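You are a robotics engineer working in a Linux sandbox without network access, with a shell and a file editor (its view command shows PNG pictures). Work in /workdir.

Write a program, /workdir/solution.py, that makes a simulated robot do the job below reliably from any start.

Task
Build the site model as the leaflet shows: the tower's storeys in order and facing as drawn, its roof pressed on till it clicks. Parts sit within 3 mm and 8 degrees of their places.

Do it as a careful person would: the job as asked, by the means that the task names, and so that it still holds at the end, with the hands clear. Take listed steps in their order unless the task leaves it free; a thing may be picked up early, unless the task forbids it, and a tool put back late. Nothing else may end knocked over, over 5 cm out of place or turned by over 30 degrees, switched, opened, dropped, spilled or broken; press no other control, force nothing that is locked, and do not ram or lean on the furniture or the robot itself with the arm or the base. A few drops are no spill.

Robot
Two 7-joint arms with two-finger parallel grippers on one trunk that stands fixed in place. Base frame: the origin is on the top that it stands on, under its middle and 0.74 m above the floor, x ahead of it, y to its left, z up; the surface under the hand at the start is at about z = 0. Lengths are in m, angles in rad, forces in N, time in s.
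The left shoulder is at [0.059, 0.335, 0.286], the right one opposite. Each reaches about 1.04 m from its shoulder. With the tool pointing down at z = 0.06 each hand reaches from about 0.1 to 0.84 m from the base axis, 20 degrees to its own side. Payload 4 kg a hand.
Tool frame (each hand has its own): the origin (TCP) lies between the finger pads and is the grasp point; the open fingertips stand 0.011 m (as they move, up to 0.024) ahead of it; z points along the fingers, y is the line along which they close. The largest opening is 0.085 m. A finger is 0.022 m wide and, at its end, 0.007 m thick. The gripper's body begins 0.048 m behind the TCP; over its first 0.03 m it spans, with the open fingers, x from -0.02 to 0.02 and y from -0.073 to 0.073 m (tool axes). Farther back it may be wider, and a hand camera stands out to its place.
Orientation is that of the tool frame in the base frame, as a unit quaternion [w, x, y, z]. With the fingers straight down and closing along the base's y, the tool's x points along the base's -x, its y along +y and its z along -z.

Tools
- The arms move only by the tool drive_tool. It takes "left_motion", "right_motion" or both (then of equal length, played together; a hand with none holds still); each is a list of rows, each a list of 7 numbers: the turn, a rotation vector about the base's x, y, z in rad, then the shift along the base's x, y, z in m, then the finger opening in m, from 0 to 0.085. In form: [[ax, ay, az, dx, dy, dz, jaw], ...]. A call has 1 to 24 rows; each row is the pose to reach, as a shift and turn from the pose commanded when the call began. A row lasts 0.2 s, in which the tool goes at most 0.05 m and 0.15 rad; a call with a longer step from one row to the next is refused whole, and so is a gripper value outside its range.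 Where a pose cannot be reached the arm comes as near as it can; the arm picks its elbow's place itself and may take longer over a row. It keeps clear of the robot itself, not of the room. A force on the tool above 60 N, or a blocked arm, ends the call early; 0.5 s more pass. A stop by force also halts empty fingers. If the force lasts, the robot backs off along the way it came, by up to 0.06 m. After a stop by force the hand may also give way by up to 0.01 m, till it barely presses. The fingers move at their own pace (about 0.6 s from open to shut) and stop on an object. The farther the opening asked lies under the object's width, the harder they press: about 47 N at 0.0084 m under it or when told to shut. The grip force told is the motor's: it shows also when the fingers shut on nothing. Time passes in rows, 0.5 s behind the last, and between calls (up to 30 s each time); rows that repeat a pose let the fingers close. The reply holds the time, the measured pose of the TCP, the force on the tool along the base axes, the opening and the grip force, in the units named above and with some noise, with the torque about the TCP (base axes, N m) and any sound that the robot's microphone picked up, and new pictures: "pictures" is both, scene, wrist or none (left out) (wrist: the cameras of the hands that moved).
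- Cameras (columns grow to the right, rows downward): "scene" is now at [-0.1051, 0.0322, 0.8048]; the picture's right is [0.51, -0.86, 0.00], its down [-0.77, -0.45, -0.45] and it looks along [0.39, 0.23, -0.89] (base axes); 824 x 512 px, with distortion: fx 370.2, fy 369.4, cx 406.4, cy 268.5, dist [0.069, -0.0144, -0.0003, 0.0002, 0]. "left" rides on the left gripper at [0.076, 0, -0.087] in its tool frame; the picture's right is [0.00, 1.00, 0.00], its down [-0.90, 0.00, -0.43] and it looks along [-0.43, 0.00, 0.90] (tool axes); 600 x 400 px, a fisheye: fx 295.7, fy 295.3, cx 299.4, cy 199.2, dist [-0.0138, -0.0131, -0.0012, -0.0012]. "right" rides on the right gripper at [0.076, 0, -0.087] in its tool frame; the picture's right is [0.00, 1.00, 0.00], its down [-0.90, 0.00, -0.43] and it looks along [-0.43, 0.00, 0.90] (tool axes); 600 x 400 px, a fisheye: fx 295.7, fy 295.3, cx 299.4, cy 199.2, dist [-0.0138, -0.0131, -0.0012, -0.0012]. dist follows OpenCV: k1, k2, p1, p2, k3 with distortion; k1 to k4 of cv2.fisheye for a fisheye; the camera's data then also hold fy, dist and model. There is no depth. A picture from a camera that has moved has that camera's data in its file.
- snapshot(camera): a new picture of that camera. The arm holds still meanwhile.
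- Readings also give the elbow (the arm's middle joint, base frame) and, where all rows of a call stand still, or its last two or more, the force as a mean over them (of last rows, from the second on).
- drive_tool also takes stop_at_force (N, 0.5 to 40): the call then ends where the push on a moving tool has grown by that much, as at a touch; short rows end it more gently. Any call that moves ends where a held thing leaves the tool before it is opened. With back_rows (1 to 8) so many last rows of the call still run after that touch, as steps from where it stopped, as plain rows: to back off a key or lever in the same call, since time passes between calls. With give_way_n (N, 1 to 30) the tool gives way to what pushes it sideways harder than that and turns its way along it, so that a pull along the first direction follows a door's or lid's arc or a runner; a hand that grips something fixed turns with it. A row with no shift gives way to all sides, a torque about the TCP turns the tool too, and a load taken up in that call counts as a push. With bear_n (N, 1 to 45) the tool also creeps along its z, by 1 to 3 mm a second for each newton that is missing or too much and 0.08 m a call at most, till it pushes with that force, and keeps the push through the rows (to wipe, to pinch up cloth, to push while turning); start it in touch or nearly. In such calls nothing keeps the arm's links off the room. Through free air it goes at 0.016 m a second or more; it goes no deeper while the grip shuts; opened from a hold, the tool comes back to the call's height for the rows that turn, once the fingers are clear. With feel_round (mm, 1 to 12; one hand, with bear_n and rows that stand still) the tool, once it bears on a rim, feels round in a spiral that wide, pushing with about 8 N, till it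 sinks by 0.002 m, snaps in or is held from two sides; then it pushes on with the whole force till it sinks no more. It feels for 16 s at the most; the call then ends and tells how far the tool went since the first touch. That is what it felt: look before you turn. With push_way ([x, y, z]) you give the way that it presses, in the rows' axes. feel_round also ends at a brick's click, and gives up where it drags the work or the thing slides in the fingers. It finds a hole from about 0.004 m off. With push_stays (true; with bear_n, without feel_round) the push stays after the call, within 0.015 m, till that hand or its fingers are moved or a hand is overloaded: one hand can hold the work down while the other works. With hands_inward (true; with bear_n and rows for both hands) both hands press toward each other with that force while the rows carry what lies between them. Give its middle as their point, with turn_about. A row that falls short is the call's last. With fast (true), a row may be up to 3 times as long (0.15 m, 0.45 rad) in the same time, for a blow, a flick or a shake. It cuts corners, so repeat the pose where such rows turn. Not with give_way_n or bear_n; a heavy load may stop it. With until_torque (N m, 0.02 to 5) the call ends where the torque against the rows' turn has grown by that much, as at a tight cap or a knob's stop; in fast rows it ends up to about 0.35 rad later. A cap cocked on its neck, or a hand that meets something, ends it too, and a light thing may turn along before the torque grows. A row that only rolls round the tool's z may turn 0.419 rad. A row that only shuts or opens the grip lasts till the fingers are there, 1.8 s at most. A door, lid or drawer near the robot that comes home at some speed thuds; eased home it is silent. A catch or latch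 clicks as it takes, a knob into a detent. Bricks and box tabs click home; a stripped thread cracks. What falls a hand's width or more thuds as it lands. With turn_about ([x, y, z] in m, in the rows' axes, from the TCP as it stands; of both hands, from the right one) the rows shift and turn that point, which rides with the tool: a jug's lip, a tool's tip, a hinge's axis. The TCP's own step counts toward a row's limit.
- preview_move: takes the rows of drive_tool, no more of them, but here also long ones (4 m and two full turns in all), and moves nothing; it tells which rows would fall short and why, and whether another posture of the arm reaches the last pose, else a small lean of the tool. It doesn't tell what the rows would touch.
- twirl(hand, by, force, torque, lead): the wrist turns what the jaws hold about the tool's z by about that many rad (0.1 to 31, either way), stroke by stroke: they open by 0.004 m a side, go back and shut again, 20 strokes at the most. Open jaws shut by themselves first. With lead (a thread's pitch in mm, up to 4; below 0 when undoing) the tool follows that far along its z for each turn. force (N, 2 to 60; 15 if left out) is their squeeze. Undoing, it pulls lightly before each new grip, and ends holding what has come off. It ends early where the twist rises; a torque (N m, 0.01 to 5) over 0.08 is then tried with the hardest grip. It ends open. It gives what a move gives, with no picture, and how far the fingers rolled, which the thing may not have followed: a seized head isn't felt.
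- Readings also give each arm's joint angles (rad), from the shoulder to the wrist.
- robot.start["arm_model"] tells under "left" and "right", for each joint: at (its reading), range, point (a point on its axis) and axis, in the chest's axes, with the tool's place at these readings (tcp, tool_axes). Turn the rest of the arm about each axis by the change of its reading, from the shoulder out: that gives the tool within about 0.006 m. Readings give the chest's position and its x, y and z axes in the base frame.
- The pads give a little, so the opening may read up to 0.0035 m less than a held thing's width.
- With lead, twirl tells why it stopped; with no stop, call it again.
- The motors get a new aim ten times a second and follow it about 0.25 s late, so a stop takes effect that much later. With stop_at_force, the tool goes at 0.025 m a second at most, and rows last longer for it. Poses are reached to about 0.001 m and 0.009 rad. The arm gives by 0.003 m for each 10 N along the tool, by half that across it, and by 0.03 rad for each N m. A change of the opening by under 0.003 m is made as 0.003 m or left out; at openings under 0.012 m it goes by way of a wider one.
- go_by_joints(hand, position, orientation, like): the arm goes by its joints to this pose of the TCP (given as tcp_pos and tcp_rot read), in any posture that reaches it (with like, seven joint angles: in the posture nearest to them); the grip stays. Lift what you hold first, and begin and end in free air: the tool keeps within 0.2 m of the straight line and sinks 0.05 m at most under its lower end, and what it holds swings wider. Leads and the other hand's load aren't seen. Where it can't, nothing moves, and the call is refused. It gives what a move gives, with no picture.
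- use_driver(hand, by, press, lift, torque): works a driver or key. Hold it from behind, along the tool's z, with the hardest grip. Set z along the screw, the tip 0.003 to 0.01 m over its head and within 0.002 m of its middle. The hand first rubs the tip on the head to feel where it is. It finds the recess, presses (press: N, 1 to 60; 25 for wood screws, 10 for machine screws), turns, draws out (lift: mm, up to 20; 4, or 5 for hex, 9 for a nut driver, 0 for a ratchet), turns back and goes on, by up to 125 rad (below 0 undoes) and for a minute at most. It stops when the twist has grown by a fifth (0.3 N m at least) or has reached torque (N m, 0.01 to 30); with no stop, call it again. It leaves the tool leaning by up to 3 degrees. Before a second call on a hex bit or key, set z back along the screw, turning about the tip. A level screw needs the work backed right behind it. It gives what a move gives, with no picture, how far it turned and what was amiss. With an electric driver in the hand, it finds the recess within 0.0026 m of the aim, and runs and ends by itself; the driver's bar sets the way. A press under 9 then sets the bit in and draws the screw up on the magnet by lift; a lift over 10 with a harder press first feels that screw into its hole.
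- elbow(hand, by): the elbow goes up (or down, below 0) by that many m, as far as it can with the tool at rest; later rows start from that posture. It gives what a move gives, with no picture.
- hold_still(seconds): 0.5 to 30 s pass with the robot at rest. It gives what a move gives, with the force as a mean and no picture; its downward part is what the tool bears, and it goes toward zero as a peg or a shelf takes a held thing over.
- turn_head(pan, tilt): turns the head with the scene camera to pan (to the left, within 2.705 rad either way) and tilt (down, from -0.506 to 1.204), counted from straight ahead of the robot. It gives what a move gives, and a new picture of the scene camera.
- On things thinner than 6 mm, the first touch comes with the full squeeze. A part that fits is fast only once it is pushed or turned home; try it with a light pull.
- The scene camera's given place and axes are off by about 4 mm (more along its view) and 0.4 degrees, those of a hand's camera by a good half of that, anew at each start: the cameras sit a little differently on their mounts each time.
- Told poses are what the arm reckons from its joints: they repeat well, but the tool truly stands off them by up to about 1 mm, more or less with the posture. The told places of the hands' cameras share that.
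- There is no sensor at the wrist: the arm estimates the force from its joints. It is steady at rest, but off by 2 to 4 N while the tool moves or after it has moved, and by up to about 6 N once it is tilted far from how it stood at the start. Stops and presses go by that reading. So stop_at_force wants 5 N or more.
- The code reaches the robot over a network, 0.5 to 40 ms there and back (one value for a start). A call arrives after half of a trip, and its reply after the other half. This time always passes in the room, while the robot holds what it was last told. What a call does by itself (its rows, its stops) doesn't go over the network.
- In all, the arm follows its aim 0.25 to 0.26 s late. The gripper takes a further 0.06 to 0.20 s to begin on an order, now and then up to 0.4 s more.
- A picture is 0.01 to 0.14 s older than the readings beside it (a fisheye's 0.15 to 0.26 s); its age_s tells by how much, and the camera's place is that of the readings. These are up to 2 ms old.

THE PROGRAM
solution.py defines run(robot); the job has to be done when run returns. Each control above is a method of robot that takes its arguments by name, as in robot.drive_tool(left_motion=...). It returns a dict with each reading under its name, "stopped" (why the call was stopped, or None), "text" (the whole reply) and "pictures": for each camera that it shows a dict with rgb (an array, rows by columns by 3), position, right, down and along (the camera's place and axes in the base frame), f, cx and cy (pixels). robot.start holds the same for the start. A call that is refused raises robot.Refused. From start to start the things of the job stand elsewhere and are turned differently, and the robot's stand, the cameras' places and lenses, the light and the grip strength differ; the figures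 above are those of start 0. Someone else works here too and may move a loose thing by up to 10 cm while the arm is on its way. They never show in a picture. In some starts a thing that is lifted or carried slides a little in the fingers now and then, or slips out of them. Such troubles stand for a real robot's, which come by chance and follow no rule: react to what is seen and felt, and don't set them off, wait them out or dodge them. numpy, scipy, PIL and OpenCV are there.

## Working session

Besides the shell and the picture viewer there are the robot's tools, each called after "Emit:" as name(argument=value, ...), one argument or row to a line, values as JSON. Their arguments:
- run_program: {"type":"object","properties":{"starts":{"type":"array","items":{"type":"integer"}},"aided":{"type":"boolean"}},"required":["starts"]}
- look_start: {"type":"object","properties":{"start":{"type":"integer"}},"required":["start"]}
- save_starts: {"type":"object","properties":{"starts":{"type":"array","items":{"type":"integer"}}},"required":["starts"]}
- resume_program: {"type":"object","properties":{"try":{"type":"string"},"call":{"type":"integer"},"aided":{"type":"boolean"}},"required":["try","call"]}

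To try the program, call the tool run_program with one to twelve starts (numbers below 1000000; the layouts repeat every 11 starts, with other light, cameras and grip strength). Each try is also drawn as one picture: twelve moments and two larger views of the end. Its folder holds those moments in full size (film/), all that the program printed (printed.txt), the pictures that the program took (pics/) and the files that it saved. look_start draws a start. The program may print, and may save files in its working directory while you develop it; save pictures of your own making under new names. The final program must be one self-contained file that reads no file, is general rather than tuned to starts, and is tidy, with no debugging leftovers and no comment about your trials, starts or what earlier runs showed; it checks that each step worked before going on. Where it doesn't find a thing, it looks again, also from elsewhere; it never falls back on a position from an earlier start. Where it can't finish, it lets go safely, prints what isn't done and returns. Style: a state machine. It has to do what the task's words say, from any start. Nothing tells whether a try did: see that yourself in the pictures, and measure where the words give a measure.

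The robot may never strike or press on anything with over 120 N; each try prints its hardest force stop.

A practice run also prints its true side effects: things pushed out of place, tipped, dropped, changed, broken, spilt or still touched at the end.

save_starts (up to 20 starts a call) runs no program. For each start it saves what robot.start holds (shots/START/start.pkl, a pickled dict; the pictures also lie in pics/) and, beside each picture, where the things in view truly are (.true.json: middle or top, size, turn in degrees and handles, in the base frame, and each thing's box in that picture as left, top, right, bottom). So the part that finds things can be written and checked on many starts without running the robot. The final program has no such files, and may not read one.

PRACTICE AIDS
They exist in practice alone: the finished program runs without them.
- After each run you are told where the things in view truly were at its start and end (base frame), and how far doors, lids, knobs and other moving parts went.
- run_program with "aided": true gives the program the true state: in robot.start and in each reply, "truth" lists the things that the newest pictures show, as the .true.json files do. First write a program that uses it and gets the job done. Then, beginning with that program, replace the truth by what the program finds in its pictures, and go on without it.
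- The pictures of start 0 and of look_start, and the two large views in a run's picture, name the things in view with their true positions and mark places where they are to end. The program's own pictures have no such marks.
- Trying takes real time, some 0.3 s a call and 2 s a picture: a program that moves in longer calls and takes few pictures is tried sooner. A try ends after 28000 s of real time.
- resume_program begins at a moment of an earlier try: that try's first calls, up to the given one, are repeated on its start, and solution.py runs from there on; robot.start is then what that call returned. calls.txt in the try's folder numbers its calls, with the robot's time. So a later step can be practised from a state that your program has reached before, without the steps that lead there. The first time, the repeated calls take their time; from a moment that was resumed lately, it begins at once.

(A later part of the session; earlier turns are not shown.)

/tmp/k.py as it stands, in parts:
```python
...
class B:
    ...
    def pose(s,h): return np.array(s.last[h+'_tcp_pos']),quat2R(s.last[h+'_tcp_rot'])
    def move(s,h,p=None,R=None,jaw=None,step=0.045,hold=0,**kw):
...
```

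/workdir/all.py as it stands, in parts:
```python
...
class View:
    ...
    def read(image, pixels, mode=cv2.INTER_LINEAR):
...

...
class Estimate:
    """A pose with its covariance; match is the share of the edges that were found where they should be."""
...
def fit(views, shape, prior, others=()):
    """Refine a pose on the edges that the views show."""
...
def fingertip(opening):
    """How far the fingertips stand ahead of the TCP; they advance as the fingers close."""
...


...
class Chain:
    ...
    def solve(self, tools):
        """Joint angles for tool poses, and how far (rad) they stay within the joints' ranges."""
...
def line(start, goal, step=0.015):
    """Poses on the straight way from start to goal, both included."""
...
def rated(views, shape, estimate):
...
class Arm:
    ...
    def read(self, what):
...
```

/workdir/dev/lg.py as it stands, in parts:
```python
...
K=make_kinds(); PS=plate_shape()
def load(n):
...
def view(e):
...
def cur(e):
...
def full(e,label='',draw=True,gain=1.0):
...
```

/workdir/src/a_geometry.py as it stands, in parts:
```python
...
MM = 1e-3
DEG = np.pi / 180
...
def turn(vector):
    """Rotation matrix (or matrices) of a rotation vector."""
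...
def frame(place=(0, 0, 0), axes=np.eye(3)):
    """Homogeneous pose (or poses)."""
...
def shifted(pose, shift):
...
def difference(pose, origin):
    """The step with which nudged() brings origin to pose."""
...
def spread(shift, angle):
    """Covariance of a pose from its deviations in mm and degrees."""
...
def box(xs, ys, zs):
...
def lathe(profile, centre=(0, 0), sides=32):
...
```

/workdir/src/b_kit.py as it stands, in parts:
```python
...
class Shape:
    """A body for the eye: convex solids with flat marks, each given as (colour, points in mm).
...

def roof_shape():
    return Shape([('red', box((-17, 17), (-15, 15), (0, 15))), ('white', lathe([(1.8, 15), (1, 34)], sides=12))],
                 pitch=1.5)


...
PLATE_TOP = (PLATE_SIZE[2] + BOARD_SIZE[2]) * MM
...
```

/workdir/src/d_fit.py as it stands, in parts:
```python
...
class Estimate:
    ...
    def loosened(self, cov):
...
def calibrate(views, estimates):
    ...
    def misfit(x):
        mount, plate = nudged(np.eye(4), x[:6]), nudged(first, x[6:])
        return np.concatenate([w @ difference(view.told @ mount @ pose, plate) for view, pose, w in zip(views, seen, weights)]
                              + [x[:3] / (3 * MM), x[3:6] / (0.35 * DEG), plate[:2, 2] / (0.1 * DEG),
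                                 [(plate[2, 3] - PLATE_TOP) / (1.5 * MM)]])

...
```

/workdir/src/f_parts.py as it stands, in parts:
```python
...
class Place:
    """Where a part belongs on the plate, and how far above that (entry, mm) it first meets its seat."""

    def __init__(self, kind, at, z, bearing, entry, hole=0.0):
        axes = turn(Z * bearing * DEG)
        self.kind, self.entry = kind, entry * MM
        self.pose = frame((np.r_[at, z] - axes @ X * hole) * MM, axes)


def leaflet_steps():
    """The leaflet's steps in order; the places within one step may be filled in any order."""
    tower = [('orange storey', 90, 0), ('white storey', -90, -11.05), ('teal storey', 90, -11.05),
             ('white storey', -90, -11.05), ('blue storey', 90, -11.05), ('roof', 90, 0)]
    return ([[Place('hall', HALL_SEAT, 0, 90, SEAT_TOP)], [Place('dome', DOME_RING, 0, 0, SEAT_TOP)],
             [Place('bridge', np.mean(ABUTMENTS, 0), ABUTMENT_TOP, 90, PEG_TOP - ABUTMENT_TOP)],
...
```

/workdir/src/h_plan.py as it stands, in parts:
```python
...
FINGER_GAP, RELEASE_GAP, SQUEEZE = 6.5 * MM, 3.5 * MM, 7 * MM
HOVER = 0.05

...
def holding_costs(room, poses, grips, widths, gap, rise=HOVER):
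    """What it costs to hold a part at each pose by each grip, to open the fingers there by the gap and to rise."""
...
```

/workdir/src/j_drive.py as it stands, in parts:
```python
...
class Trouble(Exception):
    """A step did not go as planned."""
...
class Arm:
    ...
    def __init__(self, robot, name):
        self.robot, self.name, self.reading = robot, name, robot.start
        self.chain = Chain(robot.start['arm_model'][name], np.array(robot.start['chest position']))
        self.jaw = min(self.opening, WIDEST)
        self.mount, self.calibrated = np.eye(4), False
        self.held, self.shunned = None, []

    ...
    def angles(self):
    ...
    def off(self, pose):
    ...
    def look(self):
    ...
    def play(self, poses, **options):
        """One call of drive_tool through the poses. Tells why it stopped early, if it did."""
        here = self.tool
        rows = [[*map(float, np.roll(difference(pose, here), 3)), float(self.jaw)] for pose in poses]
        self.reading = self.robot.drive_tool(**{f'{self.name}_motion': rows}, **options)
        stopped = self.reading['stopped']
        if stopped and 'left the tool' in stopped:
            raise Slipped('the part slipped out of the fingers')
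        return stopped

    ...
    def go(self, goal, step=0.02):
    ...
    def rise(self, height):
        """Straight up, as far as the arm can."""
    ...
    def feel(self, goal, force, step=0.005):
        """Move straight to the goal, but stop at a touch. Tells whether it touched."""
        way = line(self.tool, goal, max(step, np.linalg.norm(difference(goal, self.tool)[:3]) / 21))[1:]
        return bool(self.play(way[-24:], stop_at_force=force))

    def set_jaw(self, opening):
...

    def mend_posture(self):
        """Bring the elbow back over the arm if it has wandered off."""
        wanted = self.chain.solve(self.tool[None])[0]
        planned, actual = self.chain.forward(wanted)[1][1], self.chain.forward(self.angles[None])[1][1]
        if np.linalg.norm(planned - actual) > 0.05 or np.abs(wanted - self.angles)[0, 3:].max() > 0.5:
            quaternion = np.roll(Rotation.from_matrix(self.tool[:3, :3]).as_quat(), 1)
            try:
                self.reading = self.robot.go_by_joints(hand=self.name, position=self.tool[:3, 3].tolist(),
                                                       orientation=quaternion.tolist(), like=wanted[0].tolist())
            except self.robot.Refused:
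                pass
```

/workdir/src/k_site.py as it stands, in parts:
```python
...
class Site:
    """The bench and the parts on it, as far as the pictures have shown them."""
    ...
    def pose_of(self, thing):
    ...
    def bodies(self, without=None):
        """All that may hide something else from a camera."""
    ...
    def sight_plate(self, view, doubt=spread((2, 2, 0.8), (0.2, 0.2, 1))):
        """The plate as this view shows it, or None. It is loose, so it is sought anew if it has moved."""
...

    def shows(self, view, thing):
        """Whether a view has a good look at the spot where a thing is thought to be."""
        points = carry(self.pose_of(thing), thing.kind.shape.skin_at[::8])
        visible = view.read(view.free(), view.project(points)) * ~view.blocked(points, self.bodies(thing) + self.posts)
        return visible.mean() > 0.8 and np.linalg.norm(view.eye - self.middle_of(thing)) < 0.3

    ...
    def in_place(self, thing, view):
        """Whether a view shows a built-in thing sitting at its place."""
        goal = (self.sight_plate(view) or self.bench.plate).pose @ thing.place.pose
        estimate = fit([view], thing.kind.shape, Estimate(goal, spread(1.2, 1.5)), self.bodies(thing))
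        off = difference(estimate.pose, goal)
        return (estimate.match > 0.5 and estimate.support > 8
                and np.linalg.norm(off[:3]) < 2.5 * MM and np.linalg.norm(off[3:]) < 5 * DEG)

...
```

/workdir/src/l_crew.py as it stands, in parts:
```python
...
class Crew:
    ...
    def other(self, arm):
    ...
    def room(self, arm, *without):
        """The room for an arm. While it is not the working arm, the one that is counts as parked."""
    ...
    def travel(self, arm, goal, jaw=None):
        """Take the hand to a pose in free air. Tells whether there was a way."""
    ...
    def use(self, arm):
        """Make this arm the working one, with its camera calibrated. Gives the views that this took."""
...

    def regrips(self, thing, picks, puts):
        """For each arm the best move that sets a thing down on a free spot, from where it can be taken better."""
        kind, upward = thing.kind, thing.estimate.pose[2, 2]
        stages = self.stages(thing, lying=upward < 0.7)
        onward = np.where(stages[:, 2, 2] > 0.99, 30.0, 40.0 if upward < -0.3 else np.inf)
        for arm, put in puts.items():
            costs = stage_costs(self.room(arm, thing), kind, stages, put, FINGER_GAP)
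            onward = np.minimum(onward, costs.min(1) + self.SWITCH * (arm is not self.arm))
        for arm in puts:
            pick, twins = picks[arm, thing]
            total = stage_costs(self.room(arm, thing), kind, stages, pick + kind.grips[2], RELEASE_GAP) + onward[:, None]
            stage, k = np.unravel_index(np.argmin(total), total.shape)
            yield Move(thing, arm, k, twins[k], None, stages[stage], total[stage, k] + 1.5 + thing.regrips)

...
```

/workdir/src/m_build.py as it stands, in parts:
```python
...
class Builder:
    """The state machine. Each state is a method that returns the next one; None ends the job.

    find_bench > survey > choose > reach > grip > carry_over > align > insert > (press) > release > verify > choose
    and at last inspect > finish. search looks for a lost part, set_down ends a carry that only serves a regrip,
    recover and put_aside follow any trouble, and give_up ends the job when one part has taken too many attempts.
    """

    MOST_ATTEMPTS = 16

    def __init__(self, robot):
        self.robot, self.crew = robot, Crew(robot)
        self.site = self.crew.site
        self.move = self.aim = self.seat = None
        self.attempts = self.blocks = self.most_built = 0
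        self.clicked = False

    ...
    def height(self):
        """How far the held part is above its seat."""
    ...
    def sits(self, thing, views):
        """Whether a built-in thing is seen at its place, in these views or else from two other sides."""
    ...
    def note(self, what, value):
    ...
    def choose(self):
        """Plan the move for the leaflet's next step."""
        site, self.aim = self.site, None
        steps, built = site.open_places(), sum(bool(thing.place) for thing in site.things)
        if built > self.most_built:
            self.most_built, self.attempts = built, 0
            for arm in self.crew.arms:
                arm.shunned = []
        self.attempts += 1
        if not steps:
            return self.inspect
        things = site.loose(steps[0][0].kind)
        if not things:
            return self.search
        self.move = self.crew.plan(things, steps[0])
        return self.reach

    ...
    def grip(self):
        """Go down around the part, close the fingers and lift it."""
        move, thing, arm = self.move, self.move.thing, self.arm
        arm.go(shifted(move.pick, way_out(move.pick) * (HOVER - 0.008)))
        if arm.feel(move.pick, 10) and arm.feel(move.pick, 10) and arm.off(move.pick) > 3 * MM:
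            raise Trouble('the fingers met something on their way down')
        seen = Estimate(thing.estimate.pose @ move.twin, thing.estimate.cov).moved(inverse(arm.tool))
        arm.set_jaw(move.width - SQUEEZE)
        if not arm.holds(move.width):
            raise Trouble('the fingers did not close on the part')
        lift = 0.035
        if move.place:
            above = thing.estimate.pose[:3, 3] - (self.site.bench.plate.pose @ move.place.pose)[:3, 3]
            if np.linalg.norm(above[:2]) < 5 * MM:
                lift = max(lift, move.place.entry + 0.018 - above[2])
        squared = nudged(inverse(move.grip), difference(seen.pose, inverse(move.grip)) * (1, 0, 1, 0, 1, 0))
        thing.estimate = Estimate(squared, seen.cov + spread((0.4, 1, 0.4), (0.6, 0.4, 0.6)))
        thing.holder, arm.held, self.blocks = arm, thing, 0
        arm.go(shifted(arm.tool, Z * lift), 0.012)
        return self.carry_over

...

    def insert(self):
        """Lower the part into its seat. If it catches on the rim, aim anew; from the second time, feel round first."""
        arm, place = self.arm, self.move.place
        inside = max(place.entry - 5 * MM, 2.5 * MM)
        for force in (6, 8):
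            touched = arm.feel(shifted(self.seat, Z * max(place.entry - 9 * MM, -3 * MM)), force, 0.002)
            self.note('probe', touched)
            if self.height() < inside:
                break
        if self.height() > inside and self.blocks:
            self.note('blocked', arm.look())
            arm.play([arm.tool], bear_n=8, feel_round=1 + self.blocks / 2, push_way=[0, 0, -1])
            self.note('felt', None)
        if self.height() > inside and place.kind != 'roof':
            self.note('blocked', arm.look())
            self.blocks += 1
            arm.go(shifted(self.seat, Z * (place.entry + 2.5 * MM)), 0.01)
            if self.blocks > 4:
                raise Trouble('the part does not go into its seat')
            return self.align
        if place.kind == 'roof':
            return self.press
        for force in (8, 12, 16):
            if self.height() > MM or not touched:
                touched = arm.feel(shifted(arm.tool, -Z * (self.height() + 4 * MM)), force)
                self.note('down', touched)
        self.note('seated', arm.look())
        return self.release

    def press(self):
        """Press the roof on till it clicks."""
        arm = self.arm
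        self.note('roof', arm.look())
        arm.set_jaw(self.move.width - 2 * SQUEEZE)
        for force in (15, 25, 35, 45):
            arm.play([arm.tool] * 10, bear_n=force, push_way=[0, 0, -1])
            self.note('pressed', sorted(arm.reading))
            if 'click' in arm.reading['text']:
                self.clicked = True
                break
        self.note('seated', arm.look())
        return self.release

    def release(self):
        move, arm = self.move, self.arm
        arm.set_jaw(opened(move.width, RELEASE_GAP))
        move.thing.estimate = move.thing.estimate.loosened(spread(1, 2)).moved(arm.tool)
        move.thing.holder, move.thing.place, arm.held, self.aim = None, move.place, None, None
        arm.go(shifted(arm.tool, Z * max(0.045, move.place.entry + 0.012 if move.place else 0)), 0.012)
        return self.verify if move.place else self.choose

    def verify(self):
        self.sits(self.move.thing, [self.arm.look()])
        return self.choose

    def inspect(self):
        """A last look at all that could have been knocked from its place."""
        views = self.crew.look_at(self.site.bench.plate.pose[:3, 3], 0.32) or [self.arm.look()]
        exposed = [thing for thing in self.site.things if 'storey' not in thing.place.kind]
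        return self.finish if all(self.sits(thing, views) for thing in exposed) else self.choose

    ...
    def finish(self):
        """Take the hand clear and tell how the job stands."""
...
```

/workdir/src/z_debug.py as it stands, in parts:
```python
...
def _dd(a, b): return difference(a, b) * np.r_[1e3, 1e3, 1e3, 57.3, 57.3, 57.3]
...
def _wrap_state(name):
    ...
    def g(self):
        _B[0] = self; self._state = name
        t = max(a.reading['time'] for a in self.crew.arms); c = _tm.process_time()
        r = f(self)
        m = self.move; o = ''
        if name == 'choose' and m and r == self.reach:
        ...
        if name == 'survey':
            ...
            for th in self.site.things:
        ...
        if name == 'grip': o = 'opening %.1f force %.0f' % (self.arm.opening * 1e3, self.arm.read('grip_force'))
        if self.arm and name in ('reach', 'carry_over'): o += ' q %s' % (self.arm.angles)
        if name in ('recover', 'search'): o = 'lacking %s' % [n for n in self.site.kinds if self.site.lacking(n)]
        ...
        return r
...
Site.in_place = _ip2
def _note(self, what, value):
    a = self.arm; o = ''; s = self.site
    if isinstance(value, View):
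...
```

```bash
cd /workdir && cat > /tmp/a.py <<'E'
exec(open('/workdir/dev/lg.py').read())
L=load(13)
print('plate',L[-1]['plate'][:3,3]*1e3)
for i,e in enumerate(L):
    if e['state'] in('verify','inspect','survey') or i in (12,19,29,35,54):
        v=view(e)
        if e['plate'] is None: continue
        oth=[(K[t[0]].shape,t[1]) for t in e['things']]
        p=fit([v],PS,Estimate(e['plate'],spread((2,2,3),(.3,.3,1))),oth)
        o=''
        t=cur(e)
        if t and t[2]:
            f=fit([v],K[t[0]].shape,Estimate(t[1],spread(2,1.5)),[(PS,p.pose)]+[(K[u[0]].shape,u[1]) for u in e['things'] if u is not t])
            o='%s %s m%.2f'%(t[0],(f.pose[:3,3]-t[1][:3,3])*1e3,f.match)
        print(i,e['state'],e['arm'],'plate',(p.pose[:3,3]*1e3).round(1),'m%.2f'%p.match,'sz%.2f'%(np.sqrt(p.cov[2,2])*1e3),'dist %.0f'%(np.linalg.norm(v.eye-p.pose[:3,3])*1e3),o)
E
python /tmp/a.py
```

```text
plate [285.61 299.9   28.56]
0 survey left plate [283.  298.8  25.4] m0.90 sz0.23 dist 304 
1 survey left plate [286.2 297.1  25.2] m0.93 sz0.18 dist 272 
2 survey left plate [289.  302.2  25.2] m0.92 sz0.24 dist 304 
3 survey left plate [286.3 299.7  28.7] m0.96 sz0.80 dist 419 
4 survey left plate [286.7 298.8  28.2] m0.94 sz0.85 dist 429 
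5 survey left plate [285.8 299.7  28.6] m0.92 sz0.26 dist 324 
6 survey left plate [285.2 301.4  28.5] m0.88 sz1.30 dist 417 
7 survey left plate [286.3 301.1  29.6] m0.90 sz2.12 dist 350 
12 seated left plate [285.3 300.4  30.1] m0.88 sz0.12 dist 184 
13 verify left plate [286.4 299.9  29.8] m0.86 sz0.11 dist 210 hall [ 0.97 -0.06  1.94] m0.91
19 seated left plate [286.1 300.5  29.9] m0.88 sz0.07 dist 169 
20 verify left plate [286.2 300.4  29.7] m0.86 sz0.10 dist 199 dome [-0.38  0.15  1.56] m0.69
29 seated right plate [285.7 300.2  29.3] m0.94 sz0.09 dist 154 
35 seated right plate [285.8 299.7  28.6] m0.86 sz0.14 dist 111 
54 seated left plate [285.4 299.3  29.6] m0.84 sz0.11 dist 183 
55 verify left plate [286.8 299.9  28.8] m0.88 sz0.17 dist 263 orange storey [0.15 0.48 1.31] m0.81
60 verify left plate [286.7 299.9  28.9] m0.88 sz0.14 dist 247 white storey [0.4  0.06 1.79] m0.86
65 verify left plate [286.4 299.1  28.9] m0.87 sz0.21 dist 182 teal storey [-0.34 -0.77  1.38] m0.90
72 verify left plate [286.9 299.8  29. ] m0.86 sz0.22 dist 247 white storey [ 1.09 -0.2   1.99] m0.99
81 verify left plate [286.5 299.7  29.5] m0.88 sz0.28 dist 272 blue storey [0.51 0.15 2.42] m0.87
90 inspect left plate [285.8 300.8  28.7] m0.94 sz0.34 dist 324 roof [0.33 1.02 1.4 ] m0.96
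```

```bash
cd /workdir && cat src/i_find.py src/e_hand.py; python - <<'E'
import json,glob,collections
c=collections.Counter()
for f in glob.glob('shots/*/pics/*scene*.true.json'):
    d=json.load(open(f))
    d=d if isinstance(d,list) else d.get('things',d)
    for t in d:
        if 'plate' in t['name']: c[str({k:t[k] for k in t if k in('centre','middle','size')})]+=1
print(c)
E
```

```text
# ------------------------------------------------------------------ finding things

def spots(views, colour, xs, ys, z, size):
    """Places on a level at which the views show a patch of a colour, the clearest first."""
    cell = 0.004
    grid = np.stack(np.meshgrid(np.arange(*xs, cell), np.arange(*ys, cell), [z], indexing='ij'), -1)[:, :, 0]
    shares = []
    for view in views:
        pixels = view.project(grid)
        share = cv2.GaussianBlur(view.read(view.paint(colour) * view.free(), pixels), (0, 0), 0.3 * size / cell)
        shares.append(share)
    shares = np.sort(shares, axis=0)[::-1][:3]
    share = shares.mean(0).astype(np.float32)
    reach = int(size / cell) | 1
    peaks = (share == cv2.dilate(share, np.ones((reach, reach)))) & (shares[0] > 0.2)
    return grid[peaks][np.argsort(-share[peaks])]


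def best_fits(views, shape, poses, covs, others=(), count=3, apart=0.25):
    """Fit the shape from the few poses whose colours agree best with the views; the best fit comes first."""
    agreed, _ = fill(views, shape, poses)
    fits, open_ = [], agreed > 0.6 * agreed.max()
    while open_.any() and len(fits) < count:
        k = np.argmax(np.where(open_, agreed, -np.inf))
        estimate = fit(views, shape, Estimate(poses[k], covs[k]), others)
        fits.append(rated(views, shape, estimate))
        open_ &= ((np.linalg.norm(poses[:, :3, :3] - poses[k, :3, :3], axis=(1, 2)) > apart)
                  | (np.abs(poses[:, 2, 3] - poses[k, 2, 3]) > 4 * MM))
    return fits


def rated(views, shape, estimate):
    agreed, possible = fill(views, shape, estimate.pose[None])
    estimate.agreed, estimate.colour = agreed[0], agreed[0] / max(possible[0], 1e-9)
    return estimate


def best_of(fits):
    """The fit that explains the most colour and has its edges in the right places."""
    most = max([estimate.agreed for estimate in fits] + [1e-9])
    return max(fits, key=lambda estimate: estimate.match + 0.6 * estimate.agreed / most, default=None)


def find_plate(views, shape, others=()):
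    """The plate, wherever the views show it, or None."""
    fits = []
    for spot in spots(views, 'river', (-0.1, 0.8), (-0.8, 0.8), PLATE_TOP, 0.1)[:5]:
        bearings = turn(np.arange(0, 360, 10)[:, None] * DEG * Z)
        offsets = box(np.arange(-60, 61, 10), (-6, 4, 14), (0,)) * MM
        poses = frame(spot + offsets @ np.swapaxes(bearings, 1, 2), bearings[:, None]).reshape(-1, 4, 4)
        covs = np.broadcast_to(spread((8, 8, 4), (0.7, 0.7, 4)), (len(poses), 6, 6))
        fits += best_fits(views, shape, poses, covs, others, count=1)
    best = best_of(fits)
    return best if best and best.match > 0.3 and best.colour > 0.3 and best.support > 30 else None


class Bench:
    """The table with the board and the plate on it, and what stands around them."""

    LEAN = 28 * DEG
    STRIPS = np.arange(-0.5, 0.51, 0.1)

    def __init__(self, plate):
        self.plate = plate
        self.board = plate.pose @ frame(np.array([37, 0, -PLATE_SIZE[2]]) * MM)
        self.feet = np.full(len(self.STRIPS), BOARD_SIZE[0] / 2 * MM + 0.025)

    @property
    def table(self):
        return self.board[2, 3] - BOARD_SIZE[2] * MM

    def _leaflet_frames(self, feet, strip):
        return self.board @ frame(np.stack(np.broadcast_arrays(feet, strip, -BOARD_SIZE[2] * MM), 1), turn(Y * self.LEAN))

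    def off_plate(self, point):
        """How far a point lies beyond the plate's edge, as seen from above."""
        return (np.abs(carry(inverse(self.plate.pose), point)[:2]) - np.array(PLATE_SIZE[:2]) / 2 * MM).max()

    def off_board(self, points):
        """How far points lie beyond the board's edges, along its x and y."""
        return np.abs(carry(inverse(self.board), points)[..., :2]) - np.array(BOARD_SIZE[:2]) / 2 * MM

    def measure(self, views, others):
        self.board = fit(views, board_shape(), Estimate(self.board, spread((8, 8, 0.3), (0.05, 0.05, 2))), others).pose
        self._measure_leaflets(views)

    def _measure_leaflets(self, views):
        """Find, strip by strip, at which distance the print on the leaning leaflets agrees between the views."""
        feet = BOARD_SIZE[0] / 2 * MM + np.arange(0.01, 0.16, 0.002)
        sheet = box((0,), np.linspace(-0.05, 0.05, 26), np.linspace(0.01, 0.17, 36))
        prints = [cv2.GaussianBlur(view.rgb.min(2), (0, 0), 1.5) - cv2.GaussianBlur(view.rgb.min(2), (0, 0), 8)
                  for view in views]
        found = np.full(len(self.STRIPS), np.inf)
        for k, strip in enumerate(self.STRIPS):
            points = carry(self._leaflet_frames(feet, strip), sheet)
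            pixels = [view.project(points) for view in views]
            seen = [view.read(view.free(), at) for view, at in zip(views, pixels)]
            ink = [view.read(image, at) for view, image, at in zip(views, prints, pixels)]
            agreement, weight = np.zeros(len(feet)), 0.0
            for a, b in combinations(range(len(views)), 2):
                both = seen[a] * seen[b]
                if both.mean() > 0.3:
                    agreement += both.mean() * (both * ink[a] * ink[b]).sum(1) / np.sqrt(
                        (both * ink[a] ** 2).sum(1) * (both * ink[b] ** 2).sum(1) + 1e-6)
                    weight += both.mean()
            if weight and agreement.max() / weight > 0.4:
                found[k] = feet[np.argmax(agreement)]
        if np.isfinite(found).any():
            self.feet = np.where(np.isfinite(found), found, found.min())

    def open_ground(self, point):
        """Whether a part could lie there: not in a leaflet's picture, nor beyond the trays."""
        x, y, _ = carry(inverse(self.board), point)
        return abs(y) < 0.56 and x < self.feet[np.argmin(np.abs(self.STRIPS - y))]

    def supports(self, point):
        """What a part near a point may rest on: (its lean, the height of its lowest point, whether that is sure)."""
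        level = np.eye(3)
        on_plate, beyond, local = self.off_plate(point), self.off_board(point), carry(inverse(self.board), point)
        options = [(level, self.plate.pose[2, 3] + 3 * MM, False)] if on_plate < 0.012 else []
        if on_plate > -0.02 and beyond.max() < 0.015:
            options.append((level, self.board[2, 3], True))
        if on_plate > -0.02 and beyond.max() > -0.015:
            options.append((level, self.table, True))
        for k in np.flatnonzero((beyond > -0.015) & (beyond.max() < 0.045) & (on_plate > -0.02)):
            edge = np.cross(Z, self.board[:3, k] * np.sign(local[k]))
            options += [(turn(edge * lean * DEG), self.table, False) for lean in (11, 22)]
        return options

    def small_blocks(self):
        blocks = (Blocks.of((-900, 900), (-1200, 1200), (-100, -BOARD_SIZE[2]))
                  + Blocks.of((-125, 125), (-330, 330), (-BOARD_SIZE[2], 0)))
        for y in (-165, -220, -275):
            blocks += Blocks.of((-105, -90), (y - 8, y + 8), (0, 9.5))
        return blocks.at(self.board) + plate_blocks().at(self.plate.pose)

    def large_blocks(self):
        """The leaflets, the trays and the side walls."""
        blocks = Blocks.of((-7, 60), (-55, 55), (-30, 312)).at(self._leaflet_frames(self.feet, self.STRIPS))
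        for side in (-1, 1):
            blocks += Blocks.of((-10, 400), (side * 490, side * 760), (-20, 62), 0, self.board)
            blocks += Blocks.of((-600, 600), (side * 765, side * 900), (-20, 1500), 0, self.board)
        return blocks


def find_part(views, kind, spot, bench, others, guesses=()):
    """The part of a kind that the views show near a spot, or None. Guesses are estimates to try as well."""
    fits = [rated(views, kind.shape, fit(views, kind.shape, guess, others)) for guess in guesses]
    offsets = box(np.arange(-15, 16, 5), np.arange(-15, 16, 5), (0,)) * MM
    for rests in (kind.rests[:1], kind.rests[1:]):
        poses, covs = [], []
        for rest, (lean, floor, sure) in product(rests, bench.supports(spot)):
            upright = rest[2, 2] > 0.99
            if upright and kind.least_view and lean[2, 2] < 1:
                continue
            bearings = np.arange(0, 360 / len(kind.twins) if upright else 360, 10 if upright else 15)
            axes = lean @ turn(bearings[:, None] * DEG * Z) @ rest
            poses.append(kind.lying(axes[:, None], *(spot + offsets).T[:2], floor).reshape(-1, 4, 4))
            cov = spread((4, 4, 1), (1, 1, 7)) if sure and upright else spread((4, 4, 3), (7, 7, 8))
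            covs.append(np.broadcast_to(cov, (len(poses[-1]), 6, 6)))
        fits += best_fits(views, kind.shape, np.concatenate(poses), np.concatenate(covs), others, count=5)
        best = best_of(fits)
        if best and best.match > 0.66 and best.colour > 0.55:
            break
    return best if best and best.match > 0.42 and best.colour > 0.3 and best.support > 8 else None


# ------------------------------------------------------------------ room for the hand

class Blocks:
    """Rounded boxes: poses, half sizes of their cores, and the radii by which the cores are padded."""

    def __init__(self, poses, halves, radii):
        self.poses, self.halves, self.radii = poses, halves, radii

    @classmethod
    def of(cls, xs, ys, zs, radius=0.0, pose=np.eye(4)):
        """One block from its outer measures in mm."""
        low, high = np.sort([xs, ys, zs], axis=1).T * MM
        halves = np.maximum((high - low) / 2 - radius * MM, 0)
        return cls((pose @ frame((low + high) / 2))[None], halves[None], np.array([radius * MM]))

    @classmethod
    def rod(cls, start, end, radius):
        """Capsules between points, in m."""
        start, end = np.atleast_2d(start, end)
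        way = unit(end - start + 1e-9)
        side = unit(np.cross(way, (0.36, 0.48, 0.8)))
        poses = frame((start + end) / 2, np.stack([side, np.cross(way, side), way], -1))
        return cls(poses, np.linalg.norm(end - start, axis=1)[:, None] / 2 * Z, np.ones(len(start)) * radius)

    def __add__(self, other):
        return Blocks(np.concatenate([self.poses, other.poses]), np.concatenate([self.halves, other.halves]),
                      np.concatenate([self.radii, other.radii]))

    def __getitem__(self, rows):
        return Blocks(self.poses[rows], self.halves[rows], self.radii[rows])

    def at(self, pose, margin=0.0):
        """The blocks at one pose, or at each of many, padded by a margin."""
        poses = (pose[..., None, :, :] @ self.poses).reshape(-1, 4, 4)
        copies = len(poses) // len(self.poses)
        return Blocks(poses, np.tile(self.halves, (copies, 1)), np.tile(self.radii, copies) + margin)

    def gaps(self, other, far=0.03):
        """For each block a lower bound of its distance to the other blocks, far at the most."""
        gaps = np.full(len(self.poses), far, float)
        size = np.linalg.norm(self.halves, axis=1) + self.radii
        for pose, half, radius in zip(other.poses, other.halves, other.radii):
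            middle = (self.poses[:, :3, 3] - pose[:3, 3]) @ pose[:3, :3]
            outward = middle - np.clip(middle, -half, half)
            near = np.flatnonzero(np.linalg.norm(outward, axis=1) - size - radius < gaps)
            if len(near) == 0:
                continue
            own = np.swapaxes(self.poses[near, :3, :3], 1, 2) @ pose[:3, :3]
            middle, halves = middle[near], self.halves[near]
            reach = np.clip(-np.einsum('nij,nj->ni', own, middle), -halves, halves)
            nearest = middle + np.einsum('ni,nij->nj', reach, own)
            ways = unit(np.concatenate([
                own, np.broadcast_to(np.eye(3), own.shape), np.cross(own[:, :, None], np.eye(3)).reshape(-1, 9, 3) + 1e-9,
                outward[near, None] + 1e-9, (nearest - np.clip(nearest, -half, half))[:, None] + 1e-9], axis=1))
            apart = (np.abs(np.einsum('nkj,nj->nk', ways, middle)) - np.abs(ways) @ half
                     - np.einsum('nki,ni->nk', np.abs(ways @ np.swapaxes(own, 1, 2)), halves))
            gaps[near] = np.minimum(gaps[near], apart.max(1) - self.radii[near] - radius)
        return gaps

    def shape(self, colour='dark'):
        corners = box((-1, 1), (-1, 1), (-1, 1))
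        return Shape([(colour, carry(pose, corners * (half + radius)) / MM)
                      for pose, half, radius in zip(self.poses, self.halves, self.radii)], pitch=30)


def clearance(blocks, poses, obstacles, far=0.03):
    """The room between the blocks and the obstacles at each of the poses."""
    if len(poses) == 0:
        return np.zeros(0)
    return blocks.at(poses).gaps(obstacles, far).reshape(len(poses), -1).min(1)


def lowest(blocks, poses):
    """The height of the blocks' lowest point at each of the poses."""
    placed = blocks.at(poses)
    bottoms = placed.poses[:, 2, 3] - (np.abs(placed.poses[:, 2, :3]) * placed.halves).sum(1) - placed.radii
    return bottoms.reshape(len(poses), -1).min(1)


WIDEST = 0.085
CAMERA = np.array([0.076, 0, -0.087])


def fingertip(opening):
    """How far the fingertips stand ahead of the TCP; they advance as the fingers close."""
    return np.sqrt(57.5 ** 2 - (opening / MM / 2 - 5.7) ** 2) * MM - 0.033


def hand_blocks(opening):
    """The hand in its tool frame: first the four blocks of the fingertips, then linkage, body and camera."""
    inner, tip = opening / MM / 2, fingertip(opening) / MM

    def link(start, end, width, thickness):
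        way = np.subtract(end, start)
        pose = frame(np.r_[0, start] * MM, turn(-X * np.arctan2(*way)))
        return Blocks.of((-width / 2, width / 2), (-thickness / 2, thickness / 2), (-5, np.hypot(*way) + 5), 3, pose)

    swing = np.arctan2(37, 44) - np.arctan2(inner - 5.7, tip + 33) - 0.12
    crank = (30.6 + 31.7 * np.cos(swing), -83.5 + 31.7 * np.sin(swing))
    tips = Blocks.of((-11, 11), (inner, inner + 8), (tip - 38, tip)) + Blocks.of(
        (-11, 11), (inner + 4, inner + 14), (tip - 40, tip - 5), 2)
    links = (link((13, -77.5), (inner + 7.5, tip - 44.5), 39, 12) + link(crank, (inner + 25.5, tip - 51), 30, 14)
             + link((inner + 8, tip - 42), (inner + 25, tip - 50), 28, 14) + link((30.6, -83.5), crank, 30, 16))
    mirror = frame(axes=turn(Z * np.pi))
    return (tips + tips.at(mirror) + links + links.at(mirror)
            + Blocks.of((-20, 20), (-19, 19), (-80, -50), 2) + Blocks.of((-32, 32), (-22, 22), (-100, -59), 2)
            + Blocks.of((-33, 33), (-40, 40), (-112, -70), 12)
            + Blocks.of((-40, 40), (-42, 42), (-170, -80), 38) + Blocks.of((-57, -25), (-17, 17), (-121, -83), 2)
            + Blocks.of((61, 100), (-15, 15), (-117, -78), 4) + Blocks.of((30, 75), (-12, 12), (-125, -100), 2)
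            + Blocks.of((20, 83), (-47, 47), (-173, -129), 10) + Blocks.rod(-0.17 * Z, -0.31 * Z, 0.048))


def hand_shape(opening):
    """What of the hand its own camera sees."""
    return hand_blocks(opening)[:14].at(np.eye(4), MM * np.r_[0, 1, 0, np.ones(11)]).shape()
Counter({"{'centre': [0.286, 0.3, 0.077], 'size': [0.24, 0.16, 0.138]}": 15, "{'centre': [0.286, -0.3, 0.077], 'size': [0.24, 0.16, 0.138]}": 13, "{'centre': [0.236, -0.35, 0.077], 'size': [0.24, 0.16, 0.138]}": 4, "{'centre': [0.286, -0.2, 0.077], 'size': [0.24, 0.16, 0.138]}": 3})
```

```bash
cd /workdir && python - <<'E'
import re
def sub(f,a,b,n=1):
    s=open(f).read(); assert s.count(a)>=1,(f,a); open(f,'w').write(s.replace(a,b) if n==0 else s.replace(a,b,n))
sub('src/d_fit.py',"(plate[2, 3] - PLATE_TOP) / (1.5 * MM)","(plate[2, 3] - PLATE_TOP) / (0.6 * MM)")
sub('src/j_drive.py',"self.held, self.shunned = None, []","self.held, self.shunned, self.snapped = None, [], False")
sub('src/j_drive.py',"""        stopped = self.reading['stopped']
""","""        stopped = self.reading['stopped']
        self.snapped |= any(sound in str(self.reading.get('heard')) for sound in ('snap', 'click'))
""")
sub('src/j_drive.py','''        """Move straight to the goal, but stop at a touch. Tells whether it touched."""
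        way = line(self.tool, goal, max(step, np.linalg.norm(difference(goal, self.tool)[:3]) / 21))[1:]
        return bool(self.play(way[-24:], stop_at_force=force))
''','''        """Move straight to the goal, but stop at a touch and ease off. Tells whether it touched."""
        way = line(self.tool, goal, max(step, self.off(goal) / 21))[1:]
        if self.play(way[-24:], stop_at_force=force):
            return True
        pressing = self.off(goal) > 2 * MM
        if pressing:
            self.play([shifted(self.tool, (self.tool - goal)[:3, 3])] * 2)
        return pressing
''')
s=open('src/j_drive.py').read(); s=s[:s.index('\n    def mend_posture')]; open('src/j_drive.py','w').write(s)
sub('src/f_parts.py','''    """Where a part belongs on the plate, and how far above that (entry, mm) it first meets its seat."""

    def __init__(self, kind, at, z, bearing, entry, hole=0.0):
        axes = turn(Z * bearing * DEG)
        self.kind, self.entry = kind, entry * MM
        self.pose = frame((np.r_[at, z] - axes @ X * hole) * MM, axes)
''','''    """Where a part belongs on the plate, and how far above that (entry, mm) it first meets its seat.

    Below the height inside, it has surely passed the rim. The roof stays proud of its place till it is pressed.
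    """

    FLOOR = 1.0

    def __init__(self, kind, at, z, bearing, entry, hole=0.0):
        axes = turn(Z * bearing * DEG)
        self.kind, self.entry, self.inside = kind, entry * MM, max(entry - 5, 0.6 * entry) * MM
        self.proud = 2 * MM * (kind == 'roof')
        self.pose = frame((np.r_[at, z + self.FLOOR] - axes @ X * hole) * MM, axes)
''')
sub('src/k_site.py','''        off = difference(estimate.pose, goal)
        return (''','''        off = difference(estimate.pose, goal)
        off[2] -= np.clip(off[2], 0, thing.place.proud)
        return (''')
sub('src/k_site.py','''    def shows(self, view, thing):''','''    def confirm(self, thing, view):
        """Sharpen a loose thing's pose on a view from close by. Tells whether it lies as it was thought to."""
        shape, known = thing.kind.shape, thing.estimate
        estimate = rated([view], shape, fit([view], shape, known.loosened(spread(0.7, 1)), self.bodies(thing)))
        there = estimate.match > 0.35 and estimate.colour > 0.25
        if there:
            thing.estimate = estimate
        return there

    def shows(self, view, thing):''')
sub('src/l_crew.py','''    def regrips(self, thing''','''    def pressing(self, roof):
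        """An arm, and a tool pose in the roof's frame that sets its fingertips on both sides of the mast."""
        yaw, pitch, _ = box(np.arange(0, 360, 90), np.arange(-32, 33, 8), (0,)).T * DEG
        axes = turn(yaw[:, None] * Z) @ turn(pitch[:, None] * Y) @ turn(X * np.pi)
        edges = 11 * MM * np.sign(pitch)[:, None] * X + fingertip(STRADDLE) * Z
        tools = frame(ROOF_TOP * MM * Z - np.einsum('nij,nj->ni', axes, edges), axes)
        pose = self.site.pose_of(roof)
        for arm in (self.arm, self.other(self.arm)):
            costs = holding_costs(self.room(arm, roof), pose[None], tools, np.full(len(tools), STRADDLE), 0)[0]
            costs += 0.15 * np.abs(arm.chain.solve(pose @ tools)[0] - arm.angles).max(1)
            if np.isfinite(costs.min()):
                return arm, tools[np.argmin(costs)]
        raise Trouble('there is no way to press the roof')

    def regrips(self, thing''')
sub('src/h_plan.py',"HOVER = 0.05","HOVER, STRADDLE = 0.05, 0.013")
sub('src/b_kit.py','''def roof_shape():
    return Shape([('red', box((-17, 17), (-15, 15), (0, 15))), ('white', lathe([(1.8, 15), (1, 34)], sides=12))],
                 pitch=1.5)
''','''ROOF_TOP = 15


def roof_shape():
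    return Shape([('red', box((-17, 17), (-15, 15), (0, ROOF_TOP))),
                  ('white', lathe([(1.8, ROOF_TOP), (1, 34)], sides=12))], pitch=1.5)
''')
f='src/m_build.py'
s=open(f).read()
a=s.index('    def insert(self):'); b=s.index('    def release(self):')
s=s[:a]+'''    def insert(self):
        """Lower the part into its seat. If it catches on the rim, aim anew; from the second time, feel round first."""
        arm, place = self.arm, self.move.place
        for force in (6, 8):
            if self.height() > place.inside:
                touched = arm.feel(shifted(self.seat, Z * max(place.entry - 12 * MM, -3 * MM)), force, 0.002)
                self.note('probe', touched)
        if self.height() > place.inside and self.blocks:
            self.note('blocked', arm.look())
            arm.play([arm.tool], bear_n=8, feel_round=1 + self.blocks / 2, push_way=[0, 0, -1])
            self.note('felt', None)
        if self.height() > place.inside:
            self.note('blocked', arm.look())
            self.blocks += 1
            arm.rise(place.entry + 4 * MM - self.height())
            if self.blocks > 4:
                raise Trouble('the part does not go into its seat')
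            return self.align
        for force in (8, 12, 16):
            if self.height() > place.proud + 1.5 * MM:
                touched = arm.feel(shifted(self.seat, -Z * 4 * MM), force)
                self.note('down', touched)
        self.note('seated', arm.look())
        return self.release

'''+s[b:]
s=s.replace('''    def inspect(self):''','''    def press(self):
        """Set the fingertips on the roof and press till it clicks."""
        site = self.site
        roof = next(thing for thing in site.things if thing.place.proud)
        arm, tool = self.crew.pressing(roof)
        self.crew.use(arm)
        self.aim = site.pose_of(roof) @ tool
        self.travel(shifted(self.aim, Z * 0.03), STRADDLE)
        site.sight_plate(arm.look())
        self.seat, arm.snapped = site.pose_of(roof) @ tool, False
        arm.go(shifted(self.seat, Z * 0.024))
        for force in (8, 10):
            if self.height() > roof.place.inside:
                arm.feel(shifted(self.seat, -Z * 2 * MM), force, 0.003)
                self.note('on roof', None)
        for force in (18, 27, 36, 45):
            if not arm.snapped and self.height() < roof.place.inside:
                arm.play([arm.tool] * 10, bear_n=force, push_way=[0, 0, -1])
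                self.note('pressed', None)
        self.clicked, self.presses, self.aim = arm.snapped, self.presses + 1, None
        arm.rise(HOVER + 0.015)
        self.sits(roof, [arm.look()])
        return self.choose

    def inspect(self):''')
s=s.replace('''        if not steps:
            return self.inspect
''','''        if not steps:
            return self.inspect if self.clicked or self.presses >= 3 else self.press
''')
s=s.replace("self.attempts = self.blocks = self.most_built = 0","self.attempts = self.blocks = self.most_built = self.presses = 0")
s=s.replace('''        seen = Estimate(thing.estimate.pose @ move.twin''','''        if not self.site.confirm(thing, arm.look()):
            raise Trouble('the part is not between the fingers')
        seen = Estimate(thing.estimate.pose @ move.twin''')
s=s.replace('''        thing.holder, arm.held, self.blocks = arm, thing, 0
''','''        thing.holder, arm.held, arm.snapped, self.blocks = arm, thing, False, 0
''')
s=s.replace('''        move.thing.holder, move.thing.place, arm.held, self.aim = None, move.place, None, None
''','''        move.thing.holder, move.thing.place, arm.held, self.aim = None, move.place, None, None
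        if move.place and move.place.proud:
            self.clicked, self.presses = arm.snapped, 0
''')
s=s.replace("align > insert > (press) > release > verify > choose\n    and at last inspect > finish.","align > insert > release > verify > choose\n    and at last press > inspect > finish.")
open(f,'w').write(s)
sub('src/z_debug.py',"def _note(self","""_cf = Site.confirm
def _cf2(self, thing, view):
    k = thing.estimate; shape = thing.kind.shape; e = rated([view], shape, fit([view], shape, k.loosened(spread(0.7, 1)), self.bodies(thing)))
    r = _cf(self, thing, view); print('    #%d confirm %s %s m%.2f c%.2f' % (len(_LOG) - 1, r, _dd(e.pose, k.pose), e.match, e.colour)); return r
Site.confirm = _cf2
def _note(self""")
sub('src/z_debug.py'," q %s' % (self.arm.angles)"," q %s' % (self.arm.angles.round(1))")
E
sh dev/mk.sh; cat dev/mk.sh; python -c "import solution"
```

```text
2054 solution.py
#!/bin/sh
cd /workdir; if [ "$1" = final ]; then cat src/[a-y]_*.py > solution.py; else cat src/[a-z]_*.py > solution.py; fi; python3 -m py_compile solution.py && wc -l solution.py
```

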